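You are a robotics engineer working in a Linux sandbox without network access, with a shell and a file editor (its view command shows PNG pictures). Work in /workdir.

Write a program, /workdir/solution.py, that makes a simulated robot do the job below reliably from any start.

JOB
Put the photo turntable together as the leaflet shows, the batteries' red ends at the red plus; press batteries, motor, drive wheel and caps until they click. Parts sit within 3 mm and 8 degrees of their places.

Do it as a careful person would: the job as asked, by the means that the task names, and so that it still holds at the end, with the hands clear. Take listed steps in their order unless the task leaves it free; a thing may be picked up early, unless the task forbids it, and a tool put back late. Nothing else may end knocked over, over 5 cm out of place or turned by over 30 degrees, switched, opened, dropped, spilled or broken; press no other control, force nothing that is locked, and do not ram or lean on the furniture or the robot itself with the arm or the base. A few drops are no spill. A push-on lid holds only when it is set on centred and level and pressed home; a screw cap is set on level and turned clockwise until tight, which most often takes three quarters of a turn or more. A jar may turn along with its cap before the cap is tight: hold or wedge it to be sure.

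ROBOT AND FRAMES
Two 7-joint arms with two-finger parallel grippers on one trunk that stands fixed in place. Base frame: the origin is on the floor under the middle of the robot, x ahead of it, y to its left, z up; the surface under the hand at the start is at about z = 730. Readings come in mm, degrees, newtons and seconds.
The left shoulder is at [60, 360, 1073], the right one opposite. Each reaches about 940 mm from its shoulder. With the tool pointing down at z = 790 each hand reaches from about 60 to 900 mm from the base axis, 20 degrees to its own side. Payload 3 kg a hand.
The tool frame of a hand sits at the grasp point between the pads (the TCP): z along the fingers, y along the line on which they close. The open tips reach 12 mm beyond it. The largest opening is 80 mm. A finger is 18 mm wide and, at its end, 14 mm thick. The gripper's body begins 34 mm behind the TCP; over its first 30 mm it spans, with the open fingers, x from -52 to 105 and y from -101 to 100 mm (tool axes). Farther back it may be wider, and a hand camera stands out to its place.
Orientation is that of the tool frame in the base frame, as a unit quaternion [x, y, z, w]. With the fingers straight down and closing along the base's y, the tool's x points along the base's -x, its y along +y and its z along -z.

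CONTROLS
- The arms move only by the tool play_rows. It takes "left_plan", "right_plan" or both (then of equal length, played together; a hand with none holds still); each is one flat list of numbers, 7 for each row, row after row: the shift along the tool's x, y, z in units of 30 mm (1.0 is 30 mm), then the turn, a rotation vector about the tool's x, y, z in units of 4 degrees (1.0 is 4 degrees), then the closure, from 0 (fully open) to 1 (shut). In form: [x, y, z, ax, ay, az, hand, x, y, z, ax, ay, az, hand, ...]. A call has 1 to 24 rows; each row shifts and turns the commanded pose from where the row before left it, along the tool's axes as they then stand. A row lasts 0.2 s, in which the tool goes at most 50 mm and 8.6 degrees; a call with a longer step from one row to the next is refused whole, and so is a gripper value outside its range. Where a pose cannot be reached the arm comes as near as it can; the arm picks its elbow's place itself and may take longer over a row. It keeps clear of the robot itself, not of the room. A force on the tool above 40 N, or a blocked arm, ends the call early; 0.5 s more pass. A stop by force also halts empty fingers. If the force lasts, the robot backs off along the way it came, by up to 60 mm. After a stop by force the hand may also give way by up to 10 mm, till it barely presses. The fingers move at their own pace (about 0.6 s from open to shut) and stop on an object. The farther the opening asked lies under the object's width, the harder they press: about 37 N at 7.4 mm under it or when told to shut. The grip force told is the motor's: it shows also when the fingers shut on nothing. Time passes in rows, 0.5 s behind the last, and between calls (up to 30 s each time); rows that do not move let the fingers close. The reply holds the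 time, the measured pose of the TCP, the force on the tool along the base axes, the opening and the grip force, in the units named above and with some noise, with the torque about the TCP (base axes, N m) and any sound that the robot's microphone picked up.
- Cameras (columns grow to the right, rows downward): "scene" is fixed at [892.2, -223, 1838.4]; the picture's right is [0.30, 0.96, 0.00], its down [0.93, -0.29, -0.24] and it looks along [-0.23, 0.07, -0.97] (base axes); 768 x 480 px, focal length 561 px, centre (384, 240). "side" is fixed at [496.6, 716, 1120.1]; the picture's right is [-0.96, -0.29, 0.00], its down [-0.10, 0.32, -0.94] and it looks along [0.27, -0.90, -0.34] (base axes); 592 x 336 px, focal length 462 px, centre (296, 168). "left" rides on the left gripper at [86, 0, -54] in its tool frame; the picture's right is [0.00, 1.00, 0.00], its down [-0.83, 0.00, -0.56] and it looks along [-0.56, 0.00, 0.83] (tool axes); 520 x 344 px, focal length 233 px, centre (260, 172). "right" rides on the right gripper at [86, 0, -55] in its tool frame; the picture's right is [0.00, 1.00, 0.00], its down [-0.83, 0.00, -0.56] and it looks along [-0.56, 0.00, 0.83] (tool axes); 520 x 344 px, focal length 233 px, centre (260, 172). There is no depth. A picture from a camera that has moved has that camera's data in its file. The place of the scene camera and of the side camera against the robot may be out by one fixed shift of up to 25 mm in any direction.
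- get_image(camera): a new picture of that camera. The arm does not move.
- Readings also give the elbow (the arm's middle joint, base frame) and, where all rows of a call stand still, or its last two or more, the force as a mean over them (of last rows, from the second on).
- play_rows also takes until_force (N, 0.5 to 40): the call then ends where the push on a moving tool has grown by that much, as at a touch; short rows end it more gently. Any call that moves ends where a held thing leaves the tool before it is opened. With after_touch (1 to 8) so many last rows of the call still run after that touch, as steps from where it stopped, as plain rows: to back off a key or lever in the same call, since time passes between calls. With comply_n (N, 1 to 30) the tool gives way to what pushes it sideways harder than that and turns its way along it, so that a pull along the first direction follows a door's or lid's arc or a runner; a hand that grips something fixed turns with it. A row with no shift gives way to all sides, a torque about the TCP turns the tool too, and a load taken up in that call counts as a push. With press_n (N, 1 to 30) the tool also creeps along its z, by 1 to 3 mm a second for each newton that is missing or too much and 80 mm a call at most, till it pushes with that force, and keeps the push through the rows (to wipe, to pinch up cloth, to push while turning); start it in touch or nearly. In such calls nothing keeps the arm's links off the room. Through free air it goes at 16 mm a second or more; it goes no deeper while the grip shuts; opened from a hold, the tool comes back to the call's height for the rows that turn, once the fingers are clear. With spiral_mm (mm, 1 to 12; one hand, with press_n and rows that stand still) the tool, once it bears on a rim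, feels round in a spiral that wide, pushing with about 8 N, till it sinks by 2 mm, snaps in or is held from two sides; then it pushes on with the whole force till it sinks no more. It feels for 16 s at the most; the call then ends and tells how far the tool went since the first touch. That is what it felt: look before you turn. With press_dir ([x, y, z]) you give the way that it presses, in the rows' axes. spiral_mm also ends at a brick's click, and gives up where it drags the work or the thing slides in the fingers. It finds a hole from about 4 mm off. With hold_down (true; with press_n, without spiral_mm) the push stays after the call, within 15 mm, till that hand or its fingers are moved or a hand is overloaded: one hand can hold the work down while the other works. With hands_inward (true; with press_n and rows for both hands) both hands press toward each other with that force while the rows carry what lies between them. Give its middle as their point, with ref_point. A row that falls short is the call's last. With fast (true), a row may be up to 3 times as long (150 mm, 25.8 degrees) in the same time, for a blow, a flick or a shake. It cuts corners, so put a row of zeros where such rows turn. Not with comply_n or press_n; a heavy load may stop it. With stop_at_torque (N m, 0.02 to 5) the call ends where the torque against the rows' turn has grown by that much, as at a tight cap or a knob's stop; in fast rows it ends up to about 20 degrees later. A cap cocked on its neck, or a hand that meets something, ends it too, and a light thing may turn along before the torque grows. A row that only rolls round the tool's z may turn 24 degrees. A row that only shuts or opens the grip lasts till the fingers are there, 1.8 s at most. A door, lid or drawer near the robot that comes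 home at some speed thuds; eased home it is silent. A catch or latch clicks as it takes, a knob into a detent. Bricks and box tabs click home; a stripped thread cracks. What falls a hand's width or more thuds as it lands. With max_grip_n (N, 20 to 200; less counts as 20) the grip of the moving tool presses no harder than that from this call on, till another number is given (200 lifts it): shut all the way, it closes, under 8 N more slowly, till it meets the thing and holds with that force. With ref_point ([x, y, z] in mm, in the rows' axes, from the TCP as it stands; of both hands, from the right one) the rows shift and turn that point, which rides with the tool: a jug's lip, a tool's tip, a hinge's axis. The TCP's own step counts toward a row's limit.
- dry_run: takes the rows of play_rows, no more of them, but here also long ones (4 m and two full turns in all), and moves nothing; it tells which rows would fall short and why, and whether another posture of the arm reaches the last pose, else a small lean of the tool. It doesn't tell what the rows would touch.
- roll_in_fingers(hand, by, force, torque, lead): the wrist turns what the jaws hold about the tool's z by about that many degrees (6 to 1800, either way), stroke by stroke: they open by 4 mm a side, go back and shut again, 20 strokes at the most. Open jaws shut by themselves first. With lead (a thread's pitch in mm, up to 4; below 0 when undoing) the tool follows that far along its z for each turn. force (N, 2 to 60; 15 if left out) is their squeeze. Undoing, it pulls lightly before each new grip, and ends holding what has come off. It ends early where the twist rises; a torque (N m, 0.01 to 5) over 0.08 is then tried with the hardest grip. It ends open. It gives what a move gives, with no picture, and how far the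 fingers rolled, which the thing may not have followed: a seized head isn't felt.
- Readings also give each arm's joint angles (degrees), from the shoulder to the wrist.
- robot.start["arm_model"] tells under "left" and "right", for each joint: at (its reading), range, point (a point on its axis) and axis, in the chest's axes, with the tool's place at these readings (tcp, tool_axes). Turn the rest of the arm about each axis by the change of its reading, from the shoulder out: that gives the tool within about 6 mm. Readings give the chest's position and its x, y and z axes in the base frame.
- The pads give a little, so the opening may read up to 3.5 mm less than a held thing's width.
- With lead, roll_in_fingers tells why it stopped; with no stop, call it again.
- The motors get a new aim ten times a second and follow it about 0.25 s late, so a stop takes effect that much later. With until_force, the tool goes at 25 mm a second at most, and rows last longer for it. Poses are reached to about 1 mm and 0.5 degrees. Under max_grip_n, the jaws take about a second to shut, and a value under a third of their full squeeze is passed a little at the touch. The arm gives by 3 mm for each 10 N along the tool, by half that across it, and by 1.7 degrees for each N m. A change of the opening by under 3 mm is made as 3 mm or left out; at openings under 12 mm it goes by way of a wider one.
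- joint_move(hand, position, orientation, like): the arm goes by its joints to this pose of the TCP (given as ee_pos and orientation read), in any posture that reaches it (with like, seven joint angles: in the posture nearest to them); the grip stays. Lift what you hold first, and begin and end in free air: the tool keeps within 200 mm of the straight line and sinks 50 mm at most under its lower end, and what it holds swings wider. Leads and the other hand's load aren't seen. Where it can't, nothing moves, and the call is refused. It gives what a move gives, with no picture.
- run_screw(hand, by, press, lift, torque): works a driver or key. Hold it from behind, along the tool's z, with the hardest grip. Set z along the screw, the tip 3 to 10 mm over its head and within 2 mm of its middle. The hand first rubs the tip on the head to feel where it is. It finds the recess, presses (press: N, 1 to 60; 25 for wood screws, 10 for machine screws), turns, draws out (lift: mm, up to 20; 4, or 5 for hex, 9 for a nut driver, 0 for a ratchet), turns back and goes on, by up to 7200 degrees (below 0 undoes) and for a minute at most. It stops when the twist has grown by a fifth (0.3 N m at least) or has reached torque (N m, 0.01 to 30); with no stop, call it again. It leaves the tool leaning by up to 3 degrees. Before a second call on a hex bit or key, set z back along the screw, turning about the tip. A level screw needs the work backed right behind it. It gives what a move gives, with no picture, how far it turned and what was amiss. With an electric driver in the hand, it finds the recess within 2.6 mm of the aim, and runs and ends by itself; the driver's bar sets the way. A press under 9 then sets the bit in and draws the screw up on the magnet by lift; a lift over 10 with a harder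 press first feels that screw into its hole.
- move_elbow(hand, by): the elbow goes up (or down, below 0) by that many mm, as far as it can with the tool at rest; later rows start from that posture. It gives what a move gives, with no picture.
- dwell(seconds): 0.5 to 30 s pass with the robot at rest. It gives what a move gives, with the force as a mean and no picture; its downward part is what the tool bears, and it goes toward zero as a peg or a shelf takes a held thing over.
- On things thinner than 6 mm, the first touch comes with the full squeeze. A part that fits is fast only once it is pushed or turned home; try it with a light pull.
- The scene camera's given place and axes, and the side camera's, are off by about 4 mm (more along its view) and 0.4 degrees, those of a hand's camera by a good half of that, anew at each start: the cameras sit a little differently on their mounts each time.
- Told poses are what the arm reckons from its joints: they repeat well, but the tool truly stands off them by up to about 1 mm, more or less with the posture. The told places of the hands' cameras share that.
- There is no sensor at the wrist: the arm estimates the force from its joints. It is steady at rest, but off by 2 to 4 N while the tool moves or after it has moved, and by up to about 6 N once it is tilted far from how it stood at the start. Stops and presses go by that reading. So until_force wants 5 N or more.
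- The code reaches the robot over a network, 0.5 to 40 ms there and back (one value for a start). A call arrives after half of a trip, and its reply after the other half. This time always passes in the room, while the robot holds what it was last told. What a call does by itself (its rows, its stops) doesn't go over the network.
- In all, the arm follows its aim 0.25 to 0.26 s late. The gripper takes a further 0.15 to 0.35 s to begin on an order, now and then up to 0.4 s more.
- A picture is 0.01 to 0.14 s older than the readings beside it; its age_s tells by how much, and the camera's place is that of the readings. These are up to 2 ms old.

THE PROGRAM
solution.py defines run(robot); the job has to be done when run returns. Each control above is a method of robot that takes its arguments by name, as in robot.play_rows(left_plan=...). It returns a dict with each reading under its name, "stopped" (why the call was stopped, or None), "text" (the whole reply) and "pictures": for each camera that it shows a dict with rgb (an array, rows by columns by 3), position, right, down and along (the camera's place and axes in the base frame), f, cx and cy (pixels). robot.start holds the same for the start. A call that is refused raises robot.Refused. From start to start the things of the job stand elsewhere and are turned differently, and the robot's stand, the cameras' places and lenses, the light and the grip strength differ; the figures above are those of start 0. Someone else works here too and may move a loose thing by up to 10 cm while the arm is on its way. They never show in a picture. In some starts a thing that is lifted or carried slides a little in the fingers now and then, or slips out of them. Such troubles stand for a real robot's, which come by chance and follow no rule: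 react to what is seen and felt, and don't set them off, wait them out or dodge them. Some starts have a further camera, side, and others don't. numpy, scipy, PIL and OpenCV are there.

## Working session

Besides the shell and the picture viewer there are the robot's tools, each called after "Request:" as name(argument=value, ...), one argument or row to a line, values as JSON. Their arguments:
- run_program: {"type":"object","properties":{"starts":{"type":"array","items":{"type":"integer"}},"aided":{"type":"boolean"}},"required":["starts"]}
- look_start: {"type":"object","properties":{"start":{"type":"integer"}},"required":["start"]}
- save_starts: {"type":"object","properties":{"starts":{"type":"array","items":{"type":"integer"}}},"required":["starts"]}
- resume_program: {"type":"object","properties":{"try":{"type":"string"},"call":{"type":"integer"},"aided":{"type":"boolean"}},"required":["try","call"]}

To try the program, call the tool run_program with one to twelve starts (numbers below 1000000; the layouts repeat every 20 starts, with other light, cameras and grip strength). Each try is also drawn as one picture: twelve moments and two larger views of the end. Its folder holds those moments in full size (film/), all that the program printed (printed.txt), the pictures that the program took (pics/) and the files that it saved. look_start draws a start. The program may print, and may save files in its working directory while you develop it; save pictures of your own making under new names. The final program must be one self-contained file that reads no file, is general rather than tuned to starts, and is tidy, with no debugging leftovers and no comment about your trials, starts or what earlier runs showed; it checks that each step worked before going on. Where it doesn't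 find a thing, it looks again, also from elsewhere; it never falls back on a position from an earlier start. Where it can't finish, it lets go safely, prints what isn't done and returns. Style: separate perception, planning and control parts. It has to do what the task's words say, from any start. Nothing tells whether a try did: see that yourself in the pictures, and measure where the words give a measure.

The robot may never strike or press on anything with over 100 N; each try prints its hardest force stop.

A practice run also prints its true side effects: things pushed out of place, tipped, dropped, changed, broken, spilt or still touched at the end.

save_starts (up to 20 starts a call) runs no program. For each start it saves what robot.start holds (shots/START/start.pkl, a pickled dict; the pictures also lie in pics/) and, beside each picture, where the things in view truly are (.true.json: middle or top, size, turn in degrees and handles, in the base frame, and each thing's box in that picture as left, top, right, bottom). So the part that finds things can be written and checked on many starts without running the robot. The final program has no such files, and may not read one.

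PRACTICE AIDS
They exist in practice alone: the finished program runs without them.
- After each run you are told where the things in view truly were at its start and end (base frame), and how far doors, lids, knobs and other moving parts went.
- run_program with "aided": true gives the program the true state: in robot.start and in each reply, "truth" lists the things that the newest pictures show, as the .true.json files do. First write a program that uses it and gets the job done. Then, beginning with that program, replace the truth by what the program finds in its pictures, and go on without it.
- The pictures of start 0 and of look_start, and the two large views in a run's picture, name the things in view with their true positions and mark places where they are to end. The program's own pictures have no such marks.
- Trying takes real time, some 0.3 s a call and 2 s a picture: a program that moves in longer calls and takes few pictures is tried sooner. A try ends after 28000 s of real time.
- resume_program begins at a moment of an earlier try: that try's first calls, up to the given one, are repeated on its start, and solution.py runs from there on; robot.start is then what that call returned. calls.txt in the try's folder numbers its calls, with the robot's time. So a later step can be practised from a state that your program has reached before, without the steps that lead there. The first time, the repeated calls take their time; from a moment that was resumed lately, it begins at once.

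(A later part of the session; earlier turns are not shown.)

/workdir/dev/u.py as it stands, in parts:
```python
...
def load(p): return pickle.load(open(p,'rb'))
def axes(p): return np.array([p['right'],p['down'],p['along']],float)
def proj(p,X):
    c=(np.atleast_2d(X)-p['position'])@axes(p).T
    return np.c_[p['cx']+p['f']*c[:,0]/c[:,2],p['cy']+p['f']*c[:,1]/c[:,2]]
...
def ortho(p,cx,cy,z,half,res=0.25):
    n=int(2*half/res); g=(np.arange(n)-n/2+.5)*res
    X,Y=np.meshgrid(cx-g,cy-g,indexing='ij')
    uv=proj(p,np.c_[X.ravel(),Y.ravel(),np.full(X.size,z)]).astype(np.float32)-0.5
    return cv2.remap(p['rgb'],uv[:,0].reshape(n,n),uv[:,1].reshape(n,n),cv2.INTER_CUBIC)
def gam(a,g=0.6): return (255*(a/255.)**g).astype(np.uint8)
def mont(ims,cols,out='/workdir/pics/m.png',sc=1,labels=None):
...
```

View /workdir/pics/m.png

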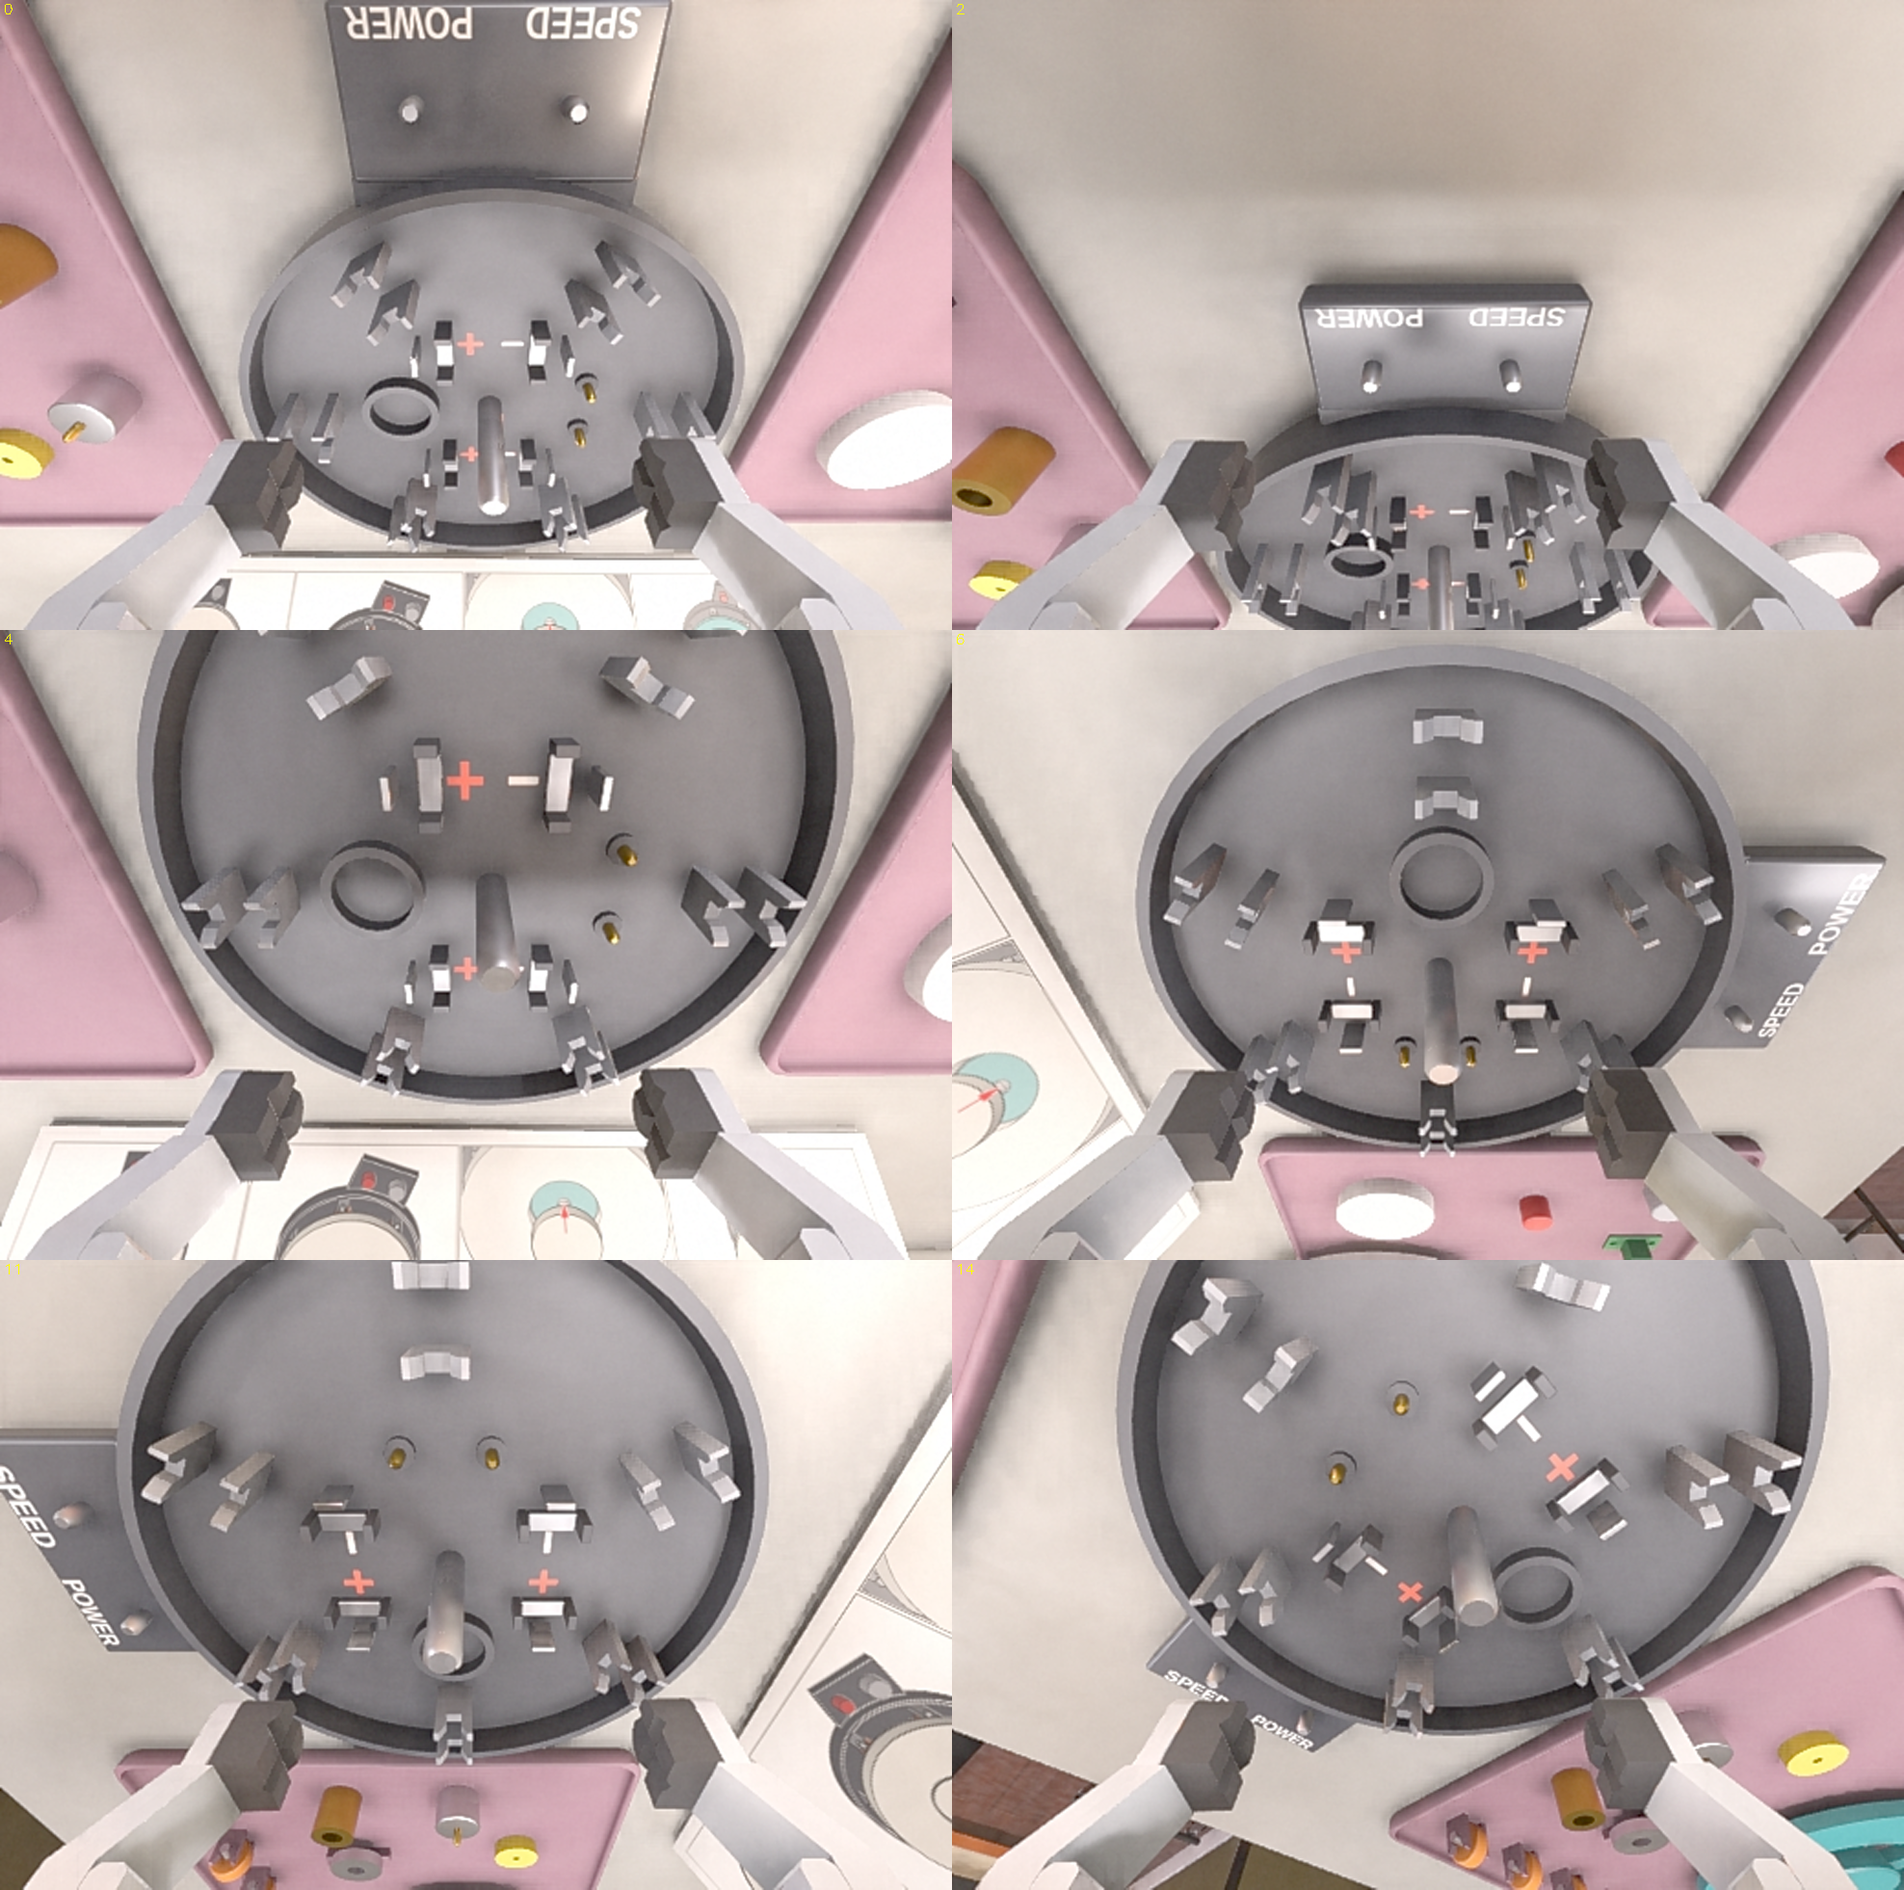

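```bash
cd /workdir; python3 -c "
import sys; sys.path.insert(0,'dev')
from u import *
L=load('runs/005_start5/log.pkl')
ii=[18,19,20,22,23,25,26,27,29,30,32,33,35,36,37]
mont([gam(L[i]['pic']['rgb'][30:290],0.8) for i in ii],3,sc=1.25,labels=ii)
for i in range(29,40): print(i,[(t['name'],t['centre'],t['size'],t['foot_top_z'],t['yaw']) for t in L[i]['truth'] if t['name'] not in('roller','battery','turntable base','circuit board','platter ring','motor','brass bush','thrust bearing','carrier wheel','drive wheel')]) if i in (33,36) else 0
"
```

```text
33 []
36 []
```

View /workdir/pics/m.png

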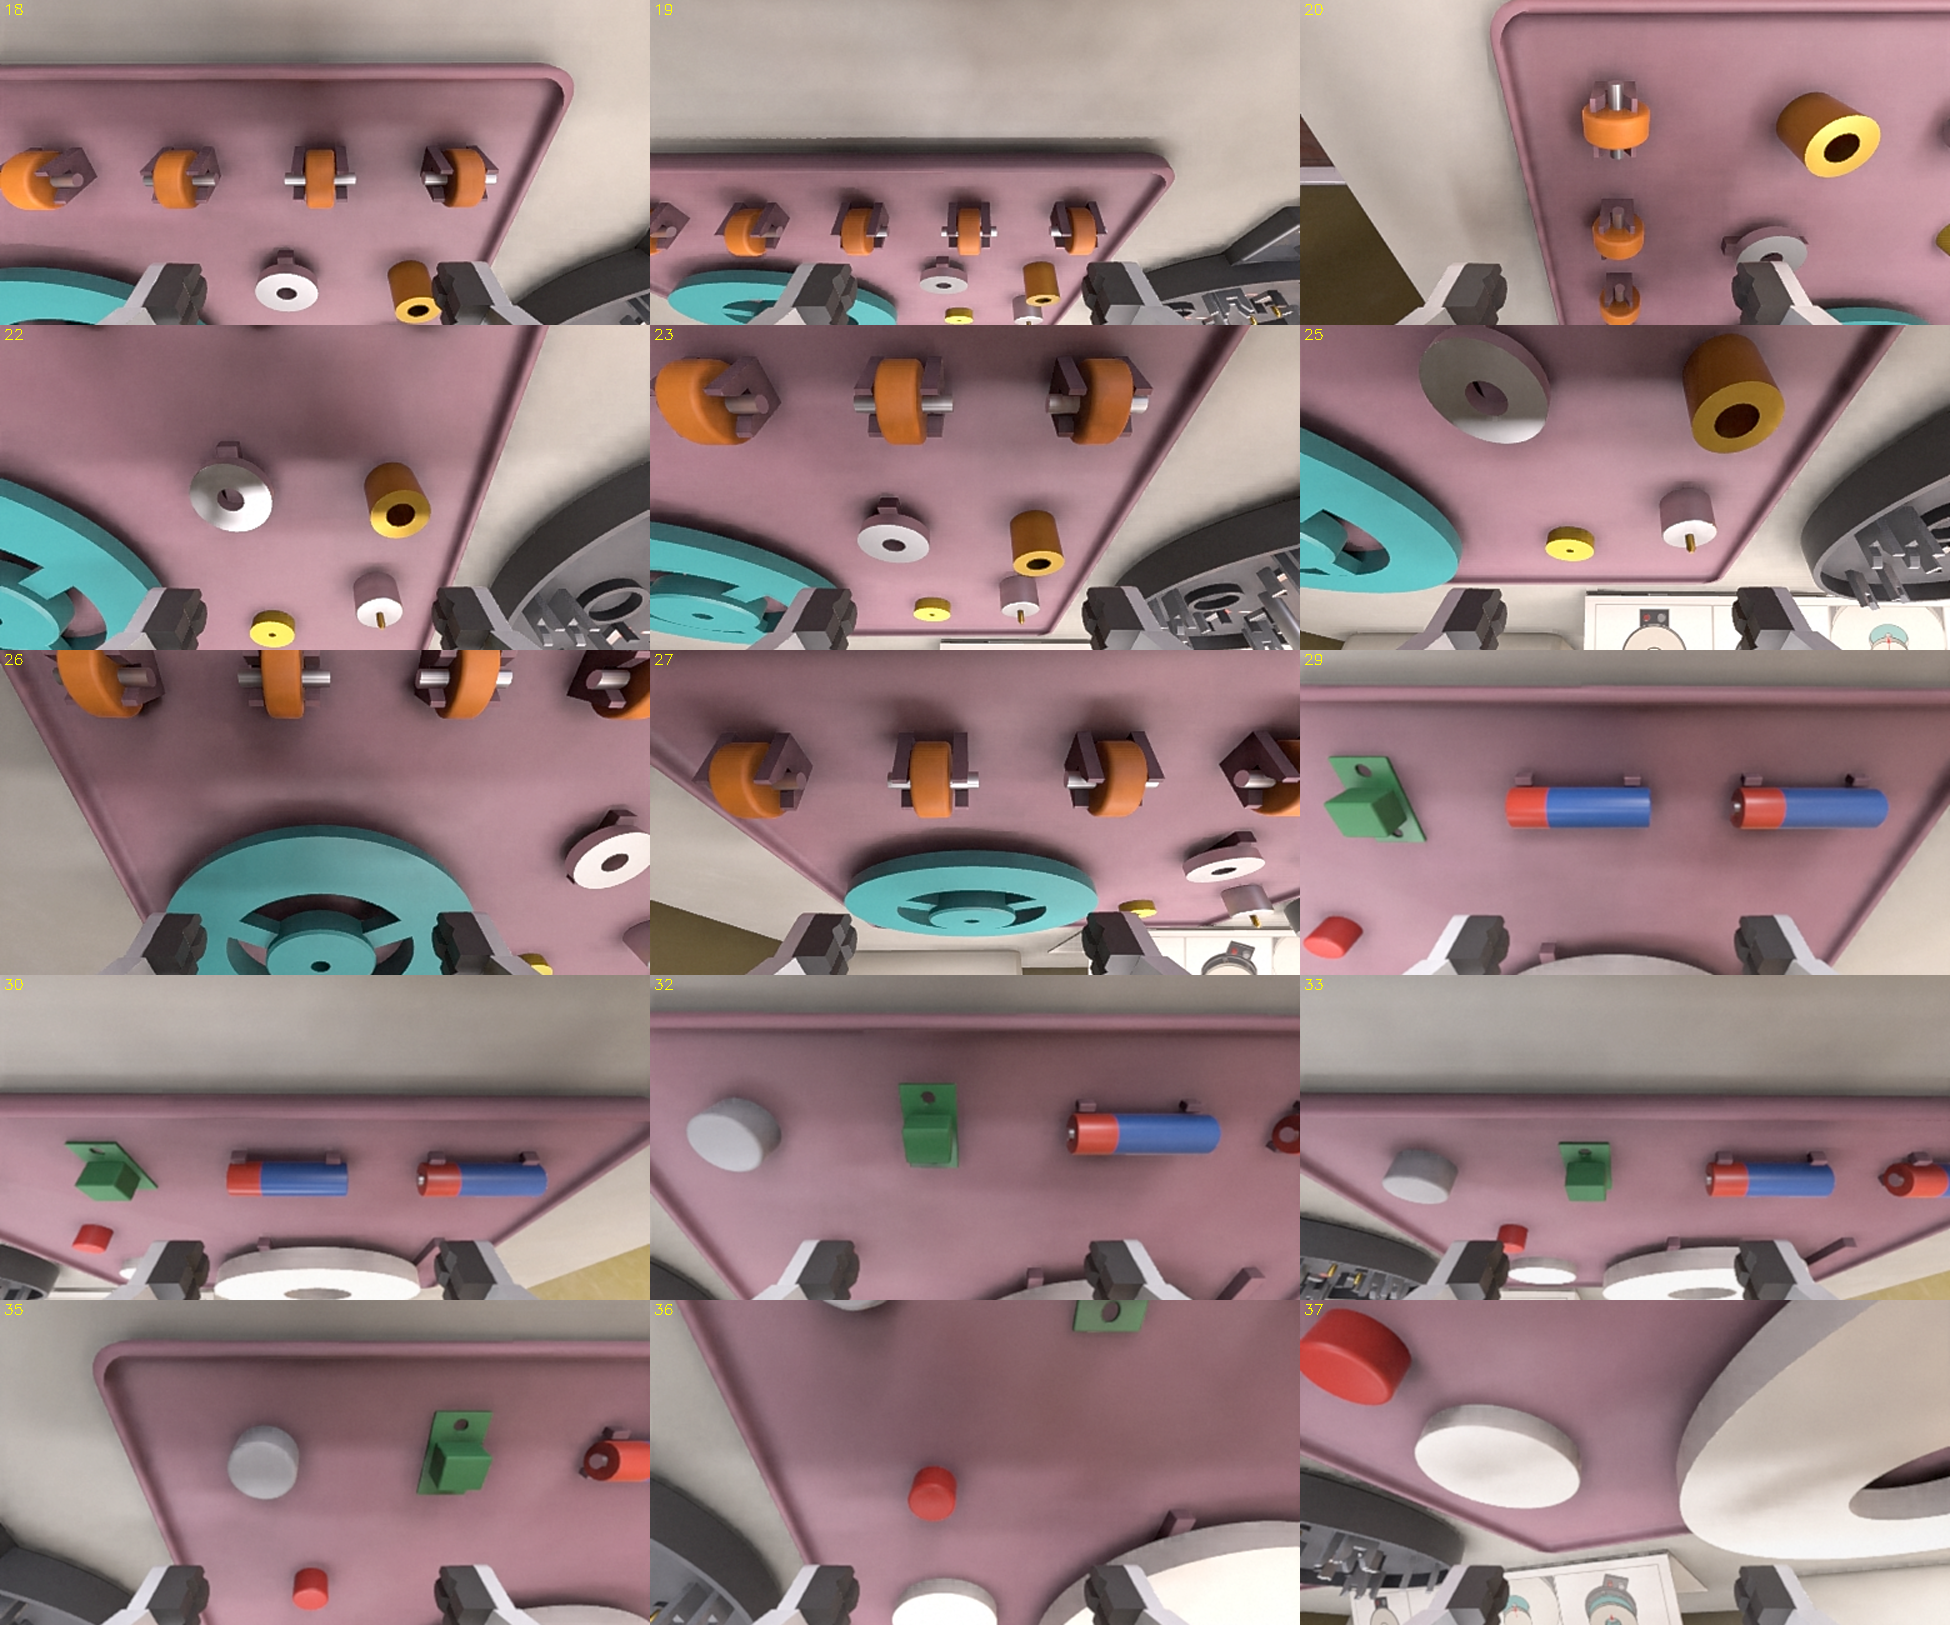

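```bash
cd /workdir; cat > dev/tri.py <<'E'
import sys; sys.path.insert(0,'/workdir/dev')
from u import *
from scipy.optimize import least_squares
L=load('/workdir/runs/005_start5/log.pkl')
def blobs(p):
    a=p['rgb'].astype(float); m=((a[...,0]>1.7*a[...,1])&(a[...,0]>1.7*a[...,2])&(a[...,0]>90)).astype(np.uint8)
    n,lab,st,c=cv2.connectedComponentsWithStats(m)
    out=[]
    red=np.clip(a[...,0]-(a[...,1]+a[...,2])/2-10,0,None)
    for i in range(1,n):
        if st[i,4]>8:
            mm=cv2.dilate((lab==i).astype(np.uint8),np.ones((3,3)))*red
            yy,xx=np.nonzero(mm); w=mm[yy,xx]
            out.append((np.average(xx,weights=w)+.5,np.average(yy,weights=w)+.5))
    return np.array(out)
obs=[]
for i in range(15):
    p=L[i]['pic']; b=blobs(p)
    for k,X in enumerate([(774,-207,735),(838,-207,735)]):
        u=proj(p,np.array(X,float))[0]
        if len(b):
            d=np.linalg.norm(b-u,axis=1)
            if d.min()<12 and u[1]<230: obs.append((i,k,b[d.argmin()]))
def cam(p,h):
    A=axes(p); q=dict(p); q['position']=p['position']+h[:3]@A
    A2=Rot.from_rotvec(np.radians(h[3:6])).as_matrix().T@A
    q['right'],q['down'],q['along']=A2
    return q
def res(x):
    return np.concatenate([proj(cam(L[i]['pic'],x[6:]),x[3*k:3*k+3])[0]-u for i,k,u in obs]+[x[6:9]/2.5*.5,x[9:]/.25*.5])
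if __name__=='__main__':
    s=least_squares(res,np.r_[774,-207,735,838,-207,735,np.zeros(6)],loss='soft_l1')
    print(s.x.round(2)); print(len(obs),s.fun.round(1))
    h=s.x[6:]
    ims=[gam(ortho(cam(L[i]['pic'],h),790,-200,z,120,0.25)) for i,z in((4,s.x[2]),(11,s.x[2]))]
    for im in ims:
        for g in range(-100,101,20):
            cv2.line(im,(0,int((790-806-g+120)*4)),(8,int((790-806-g+120)*4)),(255,255,0)); cv2.putText(im,str(g),(10,int((790-806-g+120)*4)+4),0,.4,(255,255,0))
            cv2.line(im,(int((120-g)*4),0),(int((120-g)*4),8),(255,255,0)); cv2.putText(im,str(g),(int((120-g)*4)-8,20),0,.4,(255,255,0))
    mont(ims,2)
E
python3 dev/tri.py
```

```text
[ 7.7323e+02 -2.0772e+02  7.4400e+02  8.3682e+02 -2.0780e+02  7.4424e+02
  2.0500e+00  1.2900e+00  9.1000e-01 -1.0000e-01  1.0000e-01  6.0000e-02]
22 [-0.1  0.2  0.7  0.1 -0.4  0.1 -0.7 -0.3 -0.5 -0.1 -0.3 -0.1  0.2 -0.1
  0.2 -0.1  0.6  0.1  0.2 -0.1  0.  -0.1  0.7 -0.1  0.1  0.1 -0.1  0.1
 -0.  -0.3  0.2 -0.1 -0.1 -0.1 -0.1  0.2  0.1  0.3  0.1  0.7 -0.5  0.1
 -0.2 -0.1  0.4  0.3  0.2 -0.2  0.2  0.1]
```

View /workdir/pics/m.png

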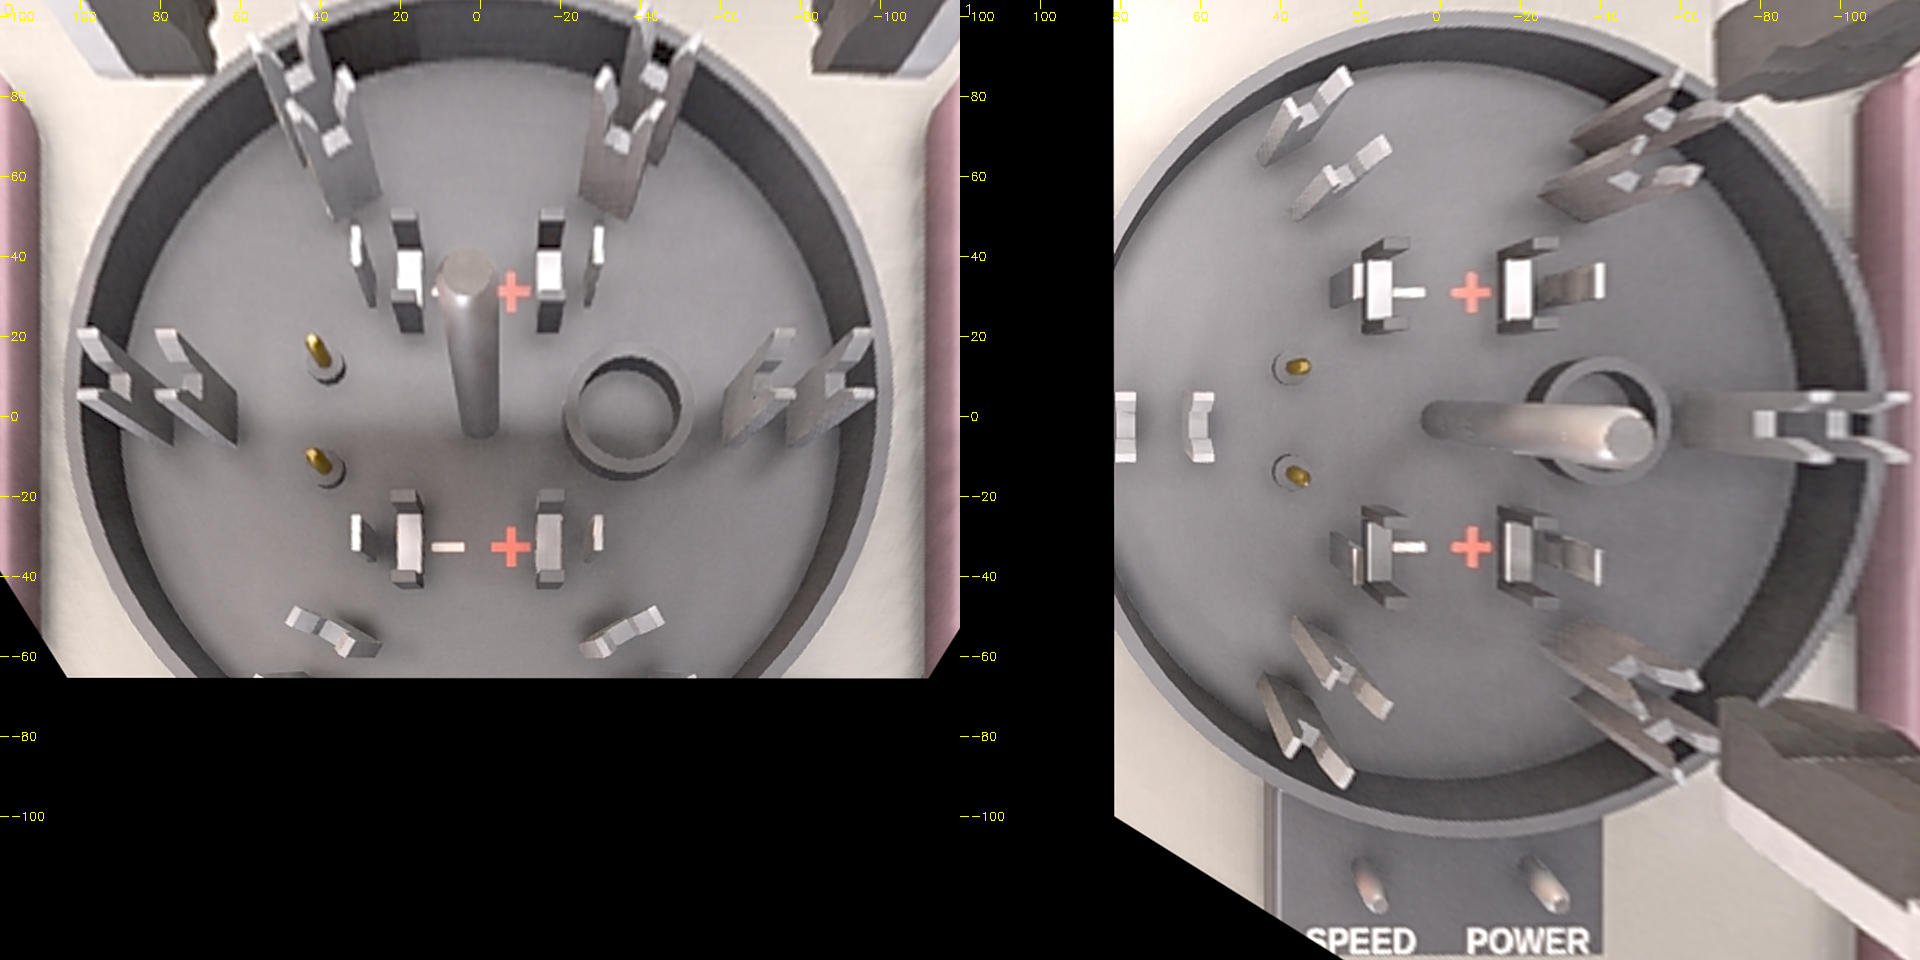

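```bash
cd /workdir; cat > dev/geo.py <<'E'
import sys; sys.path.insert(0,'/workdir/dev')
from u import *
from scipy.optimize import least_squares
def rz(d): return Rot.from_euler('z', d, degrees=True).as_matrix()
def ry(d): return Rot.from_euler('y', d, degrees=True).as_matrix()
def rx(d): return Rot.from_euler('x', d, degrees=True).as_matrix()
I3=np.eye(3)
class Tube:
    def __init__(s,c,r,z0,z1,ri=0,R=I3,n=24,parts='tbs',ns=5):
        s.c=np.array([*c,0.0][:3],float); s.r,s.z0,s.z1,s.ri,s.R,s.n,s.parts,s.ns=r,z0,z1,ri,R,n,parts,ns
    def edges(s,eye):
        e=(eye-s.c)@s.R; a=np.arange(s.n)*2*np.pi/s.n; P=[];T=[]
        for k,z in (('t',s.z1),('b',s.z0)):
            if k in s.parts:
                for r in ([s.r,s.ri] if s.ri else [s.r]):
                    P.append(np.c_[r*np.cos(a),r*np.sin(a),np.full(s.n,z)]); T.append(np.c_[-np.sin(a),np.cos(a),0*a])
        if 's' in s.parts:
            d=math.hypot(e[0],e[1]); b=math.atan2(e[1],e[0]); h=math.acos(min(1,s.r/max(d,1e-6)))
            z=s.z0+(s.z1-s.z0)*(np.arange(s.ns)+.5)/s.ns
            for t in (b+h,b-h):
                P.append(np.c_[0*z+s.r*math.cos(t),0*z+s.r*math.sin(t),z]); T.append(np.tile([0,0,1.],(s.ns,1)))
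        if not P: return np.zeros((0,3)),np.zeros((0,3))
        return np.vstack(P)@s.R.T+s.c,np.vstack(T)@s.R.T
    def hides(s,eye,P,eps=.15):
        o=(P-s.c)@s.R; d=(eye-P)@s.R; d=np.where(abs(d)<1e-9,1e-9,d)
        ta,tb=(s.z0+eps-o[:,2])/d[:,2],(s.z1-eps-o[:,2])/d[:,2]
        lo,hi=np.maximum(np.minimum(ta,tb),0),np.minimum(np.maximum(ta,tb),1)
        A=(d[:,:2]**2).sum(1);B=(o[:,:2]*d[:,:2]).sum(1);C=(o[:,:2]**2).sum(1)
        q=B*B-A*(C-(s.r-eps)**2); w=np.sqrt(np.maximum(q,0))
        lo,hi=np.maximum(lo,(-B-w)/A),np.minimum(hi,(-B+w)/A)
        hit=(q>0)&(lo<hi)
        if s.ri:
            q=B*B-A*(C-(s.ri+eps)**2); w=np.sqrt(np.maximum(q,0))
            hit&=~((q>0)&((-B-w)/A<=lo)&((-B+w)/A>=hi))
        return hit
class Block:
    def __init__(s,lo,hi,R=I3,c=(0,0,0),n=(3,3,3),parts='tbs'):
        s.lo,s.hi,s.R,s.c,s.n,s.parts=np.array(lo,float),np.array(hi,float),R,np.array(c,float),n,parts
    def edges(s,eye):
        P=[];T=[]; B=(s.lo,s.hi)
        for k in range(3):
            i,j=(k+1)%3,(k+2)%3
            for a in (0,1):
                for b in (0,1):
                    top={0:b,1:a,2:2}[k]
                    if 'bts'[top] not in s.parts or not s.n[k]: continue
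                    p=np.zeros((s.n[k],3)); p[:,k]=s.lo[k]+(s.hi[k]-s.lo[k])*(np.arange(s.n[k])+1)/(s.n[k]+1); p[:,i]=B[a][i]; p[:,j]=B[b][j]
                    P.append(p); T.append(np.tile(I3[k],(s.n[k],1)))
        if not P: return np.zeros((0,3)),np.zeros((0,3))
        return np.vstack(P)@s.R.T+s.c,np.vstack(T)@s.R.T
    def hides(s,eye,P,eps=.15):
        o=(P-s.c)@s.R; d=(eye-P)@s.R; d=np.where(abs(d)<1e-9,1e-9,d)
        if (s.hi-s.lo).min()<=2*eps: return np.zeros(len(P),bool)
        ta,tb=(s.lo+eps-o)/d,(s.hi-eps-o)/d
        return np.maximum(np.minimum(ta,tb).max(1),0)<np.minimum(np.maximum(ta,tb).min(1),1)
def edges(S,eye):
    E=[s.edges(eye) for s in S]; return np.vstack([e[0] for e in E]),np.vstack([e[1] for e in E])
def visible(S,eye,P):
    v=np.ones(len(P),bool)
    for s in S: v&=~s.hides(eye,P)
    return v
def cam(p,h):
    A=axes(p); q=dict(p); q['position']=p['position']+h[:3]@A
    q['right'],q['down'],q['along']=Rot.from_rotvec(np.radians(h[3:6])).as_matrix().T@A
    return q
def match(img,uv,nrm,k,thr=4):
    o=np.arange(-k-1,k+1.01,.5); tg=np.c_[-nrm[:,1],nrm[:,0]]; pr=0
    for t in (-1,0,1):
        g=(uv[:,None]+o[None,:,None]*nrm[:,None]+t*tg[:,None]-.5).astype(np.float32)
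        pr=pr+cv2.remap(img,g[...,0],g[...,1],cv2.INTER_LINEAR,borderMode=cv2.BORDER_REPLICATE)/3
    g=np.linalg.norm(pr[:,2:]-pr[:,:-2],axis=2); o=o[1:-1]
    pk=(g[:,1:-1]>=g[:,:-2])&(g[:,1:-1]>g[:,2:])
    sc=pk*np.sqrt(g[:,1:-1])*np.exp(-.5*(o[1:-1]/(.7*k))**2)
    j=sc.argmax(1)+1; i=np.arange(len(uv)); a,b,c=g[i,j-1],g[i,j],g[i,j+1]
    off=o[j]+.5*.5*(a-c)/np.minimum(a-2*b+c,-1e-6)
    return off,(sc.max(1)>0)&(b>thr),b
def fingers_mask(uv):
    return uv[:,1]<238
def fit(model,par,free,views,sched=(6,4,3,2,1.5),verbose=True,pervie=0.0,mask=None):
    """model(par)->list of (solids,R,t); par dict; 'h0'..'h5' hand-eye"""
    par=dict(par); nv=len(views); dv=np.zeros((nv,3))
    imgs=[cv2.GaussianBlur(255*(v['rgb'].astype(np.float32)/255)**.7,(0,0),.5) for v in views]
    def geom(par,v,d=np.zeros(3),M=None):
        c=cam(v,np.array([par.get(f'h{i}',0) for i in range(6)])); c['position']=c['position']+d
        Ps=[];Ts=[]
        for S,R,t in M:
            P,T=edges(S,(c['position']-t)@R); Ps.append(P@R.T+t); Ts.append(T@R.T)
        return c,np.vstack(Ps),np.vstack(Ts)
    for k in sched:
        M=model(par); obs=[]
        for v,img,d in zip(views,imgs,dv):
            c,P,T=geom(par,v,d,M); vis=np.ones(len(P),bool)
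            for S,R,t in M: vis&=visible(S,(c['position']-t)@R,(P-t)@R)
            vis&=((P-c['position'])@c['along'])>20
            uv=proj(c,P); tg=proj(c,P+.1*T)-uv; ln=np.linalg.norm(tg,axis=1); tg/=ln[:,None]+1e-12; n=np.c_[tg[:,1],-tg[:,0]]
            vis&=(uv>3).all(1)&(uv[:,0]<517)&(uv[:,1]<341)&(mask or fingers_mask)(uv)&(ln>.02)
            idx=np.nonzero(vis)[0]
            if not len(idx): obs.append((idx,uv[idx],n[idx],np.zeros(0))); continue
            off,ok,mag=match(img,uv[idx],n[idx],k); idx=idx[ok]
            obs.append((idx,uv[idx]+off[ok,None]*n[idx],n[idx],np.minimum(mag[ok]/25,1)))
        def res(par,dv):
            M=model(par); out=[]
            for v,(idx,m,n,w),d in zip(views,obs,dv):
                c,P,T=geom(par,v,d,M); out.append(((proj(c,P[idx])-m)*n).sum(1))
            return np.concatenate(out)
        r=res(par,dv); J=[]
        for f in free:
            p2=dict(par); p2[f]+=.02; J.append((res(p2,dv)-r)/.02)
        vi=np.concatenate([np.full(len(o[0]),i) for i,o in enumerate(obs)])
        if pervie:
            for a in range(3):
                g=(res(par,dv+.02*I3[a])-r)/.02
                for i in range(nv): J.append(g*(vi==i))
        J=np.array(J).T; w0=np.concatenate([o[3] for o in obs]); x=np.zeros(J.shape[1])
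        reg=np.r_[np.full(len(free),.05),np.full(J.shape[1]-len(free),(3/pervie)**2 if pervie else 0)]
        x0=np.r_[np.zeros(len(free)),dv.T.ravel() if pervie else []]
        for it in range(8):
            w=w0/(1+((r+J@x)/(.3*k))**2)
            x=-np.linalg.solve((J.T*w)@J+np.diag(reg),J.T@(w*r)+reg*x0)
        for f,d in zip(free,x): par[f]+=d
        if pervie: dv=dv+x[len(free):].reshape(3,nv).T
        rr=r+J@x
    if verbose:
        print('n',len(rr),'med',np.median(abs(rr)).round(3),' '.join(f'{f}={par[f]:.2f}' for f in free))
    return par,dv
def overlay(model,par,v,d=np.zeros(3),sc=3,box=None,g=.6):
    c=cam(v,np.array([par.get(f'h{i}',0) for i in range(6)])); c['position']=c['position']+d
    M=model(par); im=cv2.resize(gam(v['rgb'],g),None,fx=sc,fy=sc,interpolation=cv2.INTER_CUBIC)
    for S,R,t in M:
        P,T=edges(S,(c['position']-t)@R); P=P@R.T+t; T=T@R.T; vis=((P-c['position'])@c['along'])>20
        for S2,R2,t2 in M: vis&=visible(S2,(c['position']-t2)@R2,(P-t2)@R2)
        for a,b in zip(proj(c,(P-.4*T)[vis]),proj(c,(P+.4*T)[vis])):
            cv2.line(im,tuple(np.round((a*sc-.5)*16).astype(int)),tuple(np.round((b*sc-.5)*16).astype(int)),(0,255,0),1,cv2.LINE_AA,4)
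    if box: im=im[box[1]*sc:box[3]*sc,box[0]*sc:box[2]*sc]
    return im
E
cat > dev/fitbase.py <<'E'
from geo import *
L=load('/workdir/runs/005_start5/log.pkl')
par=dict(x=805,y=-200,z=730,yaw=0,h0=2.05,h1=1.29,h2=.91,h3=-.1,h4=.1,h5=.06,
 R=94,Ri=90,rim=28,fl=14,sr=5,sz=56,sr2=3.6,st=58,my=-36,mr=15.5,mri=12.5,mz=20,px=13,py=38,por=4,poz=17,pr=1.9,pz=25,
 bx=32,cy=16.5,cw=3,ci=7.3,co=9.5,cz=26,cb=17,ky=25.8,kt=2,kw=4,kz=28,f1=62,f2=78,ft=1.8,fw=7,fs=2.8,fz=33,fz2=38,fz3=43,fo=8.5,fi=6,
 p0=-136,p1=-96,pw=42,pzz=14,sx=-112,sy=20,str=2.5,stz=24,plus=-8,pl=5,pt=1)
def base(p):
    g=type('P',(),p)
    S=[Tube((0,0),g.R,0,g.rim,g.Ri,n=90,parts='tb'),Tube((0,0),g.Ri,0,g.fl,n=90,parts='t'),Tube((0,0),g.sr,g.fl,g.sz,n=12,parts='bs',ns=8),Tube((0,0),g.sr2,g.sz,g.st,n=12,parts='t'),
       Tube((0,g.my),g.mr,g.fl,g.mz,g.mri,n=28,parts='tb')]
    for a in (-1,1):
        S+=[Tube((a*g.px,g.py),g.por,g.fl,g.poz,n=10,parts='tb'),Tube((a*g.px,g.py),g.pr,g.poz,g.pz,n=8,parts='ts',ns=3),Tube((g.sx,a*g.sy),g.str,g.pzz,g.stz,n=8,ns=3)]
        S+=[Block((-g.pl,-g.pt,g.fl),(g.pl,g.pt,g.fl+.1),c=(a*g.bx,g.plus,0),n=(2,1,0),parts='t'),Block((-g.pt,-g.pl,g.fl),(g.pt,g.pl,g.fl+.1),c=(a*g.bx,g.plus,0),n=(1,2,0),parts='t')]
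        for b in (-1,1):
            c=(a*g.bx,b*g.cy,0)
            S+=[Block((-g.ci,-g.cw,g.fl),(g.ci,g.cw,g.cb),c=c,n=(4,0,0)),Block((g.ci,-g.cw,g.fl),(g.co,g.cw,g.cz),c=c,n=(1,2,3)),Block((-g.co,-g.cw,g.fl),(-g.ci,g.cw,g.cz),c=c,n=(1,2,3))]
            S+=[Block((-g.kw,g.ky,g.fl),(g.kw,g.ky+g.kt,g.kz),R=rz(90-90*b),c=(a*g.bx,0,0),n=(2,1,3))]
    for k in range(6):
        R=rz(30+60*k)
        for r in (g.f1,g.f2):
            S+=[Block((r-g.ft,-g.fw,g.fl),(r+g.ft,g.fw,g.fz),R=R,n=(0,3,4),parts='bs'),Block((r-g.ft,-g.fs,g.fl),(r+g.ft,g.fs,g.fz),R=R,n=(1,1,0),parts='t')]
            for b in (-1,1):
                S+=[Block((r-g.ft,min(b*g.fs,b*g.fw),g.fz),(r+g.ft,max(b*g.fs,b*g.fw),g.fz2),R=R,n=(0,0,1),parts='s'),Block((r-g.ft,min(b*g.fi,b*g.fo),g.fz3-1),(r+g.ft,max(b*g.fi,b*g.fo),g.fz3),R=R,n=(1,1,0),parts='t')]
    S+=[Block((g.p0,-g.pw,0),(g.p1,g.pw,g.pzz),n=(8,14,2))]
    return [(S,rz(g.yaw),np.array([g.x,g.y,g.z]))]
if __name__=='__main__':
    V=[L[i]['pic'] for i in (0,1,2,4,5,6,7,8,10,11,12,13,14,16,17)]
    par,dv=fit(base,par,['x','y','R','Ri','rim','my','mr','mri','mz','pzz'],V,sched=(8,6,4))
    mont([overlay(base,par,V[i],box=(100,0,420,270)) for i in (0,3,5,9)],2)
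    pickle.dump(par,open('/tmp/par.pkl','wb'))
E
cd dev; time python3 fitbase.py
```

```text
n 10789 med 0.722 x=804.91 y=-200.09 R=93.52 Ri=89.87 rim=25.38 my=-35.93 mr=13.87 mri=13.32 mz=16.70 pzz=11.95
real	0m5.817s
user	0m5.866s
sys	0m0.116s
```

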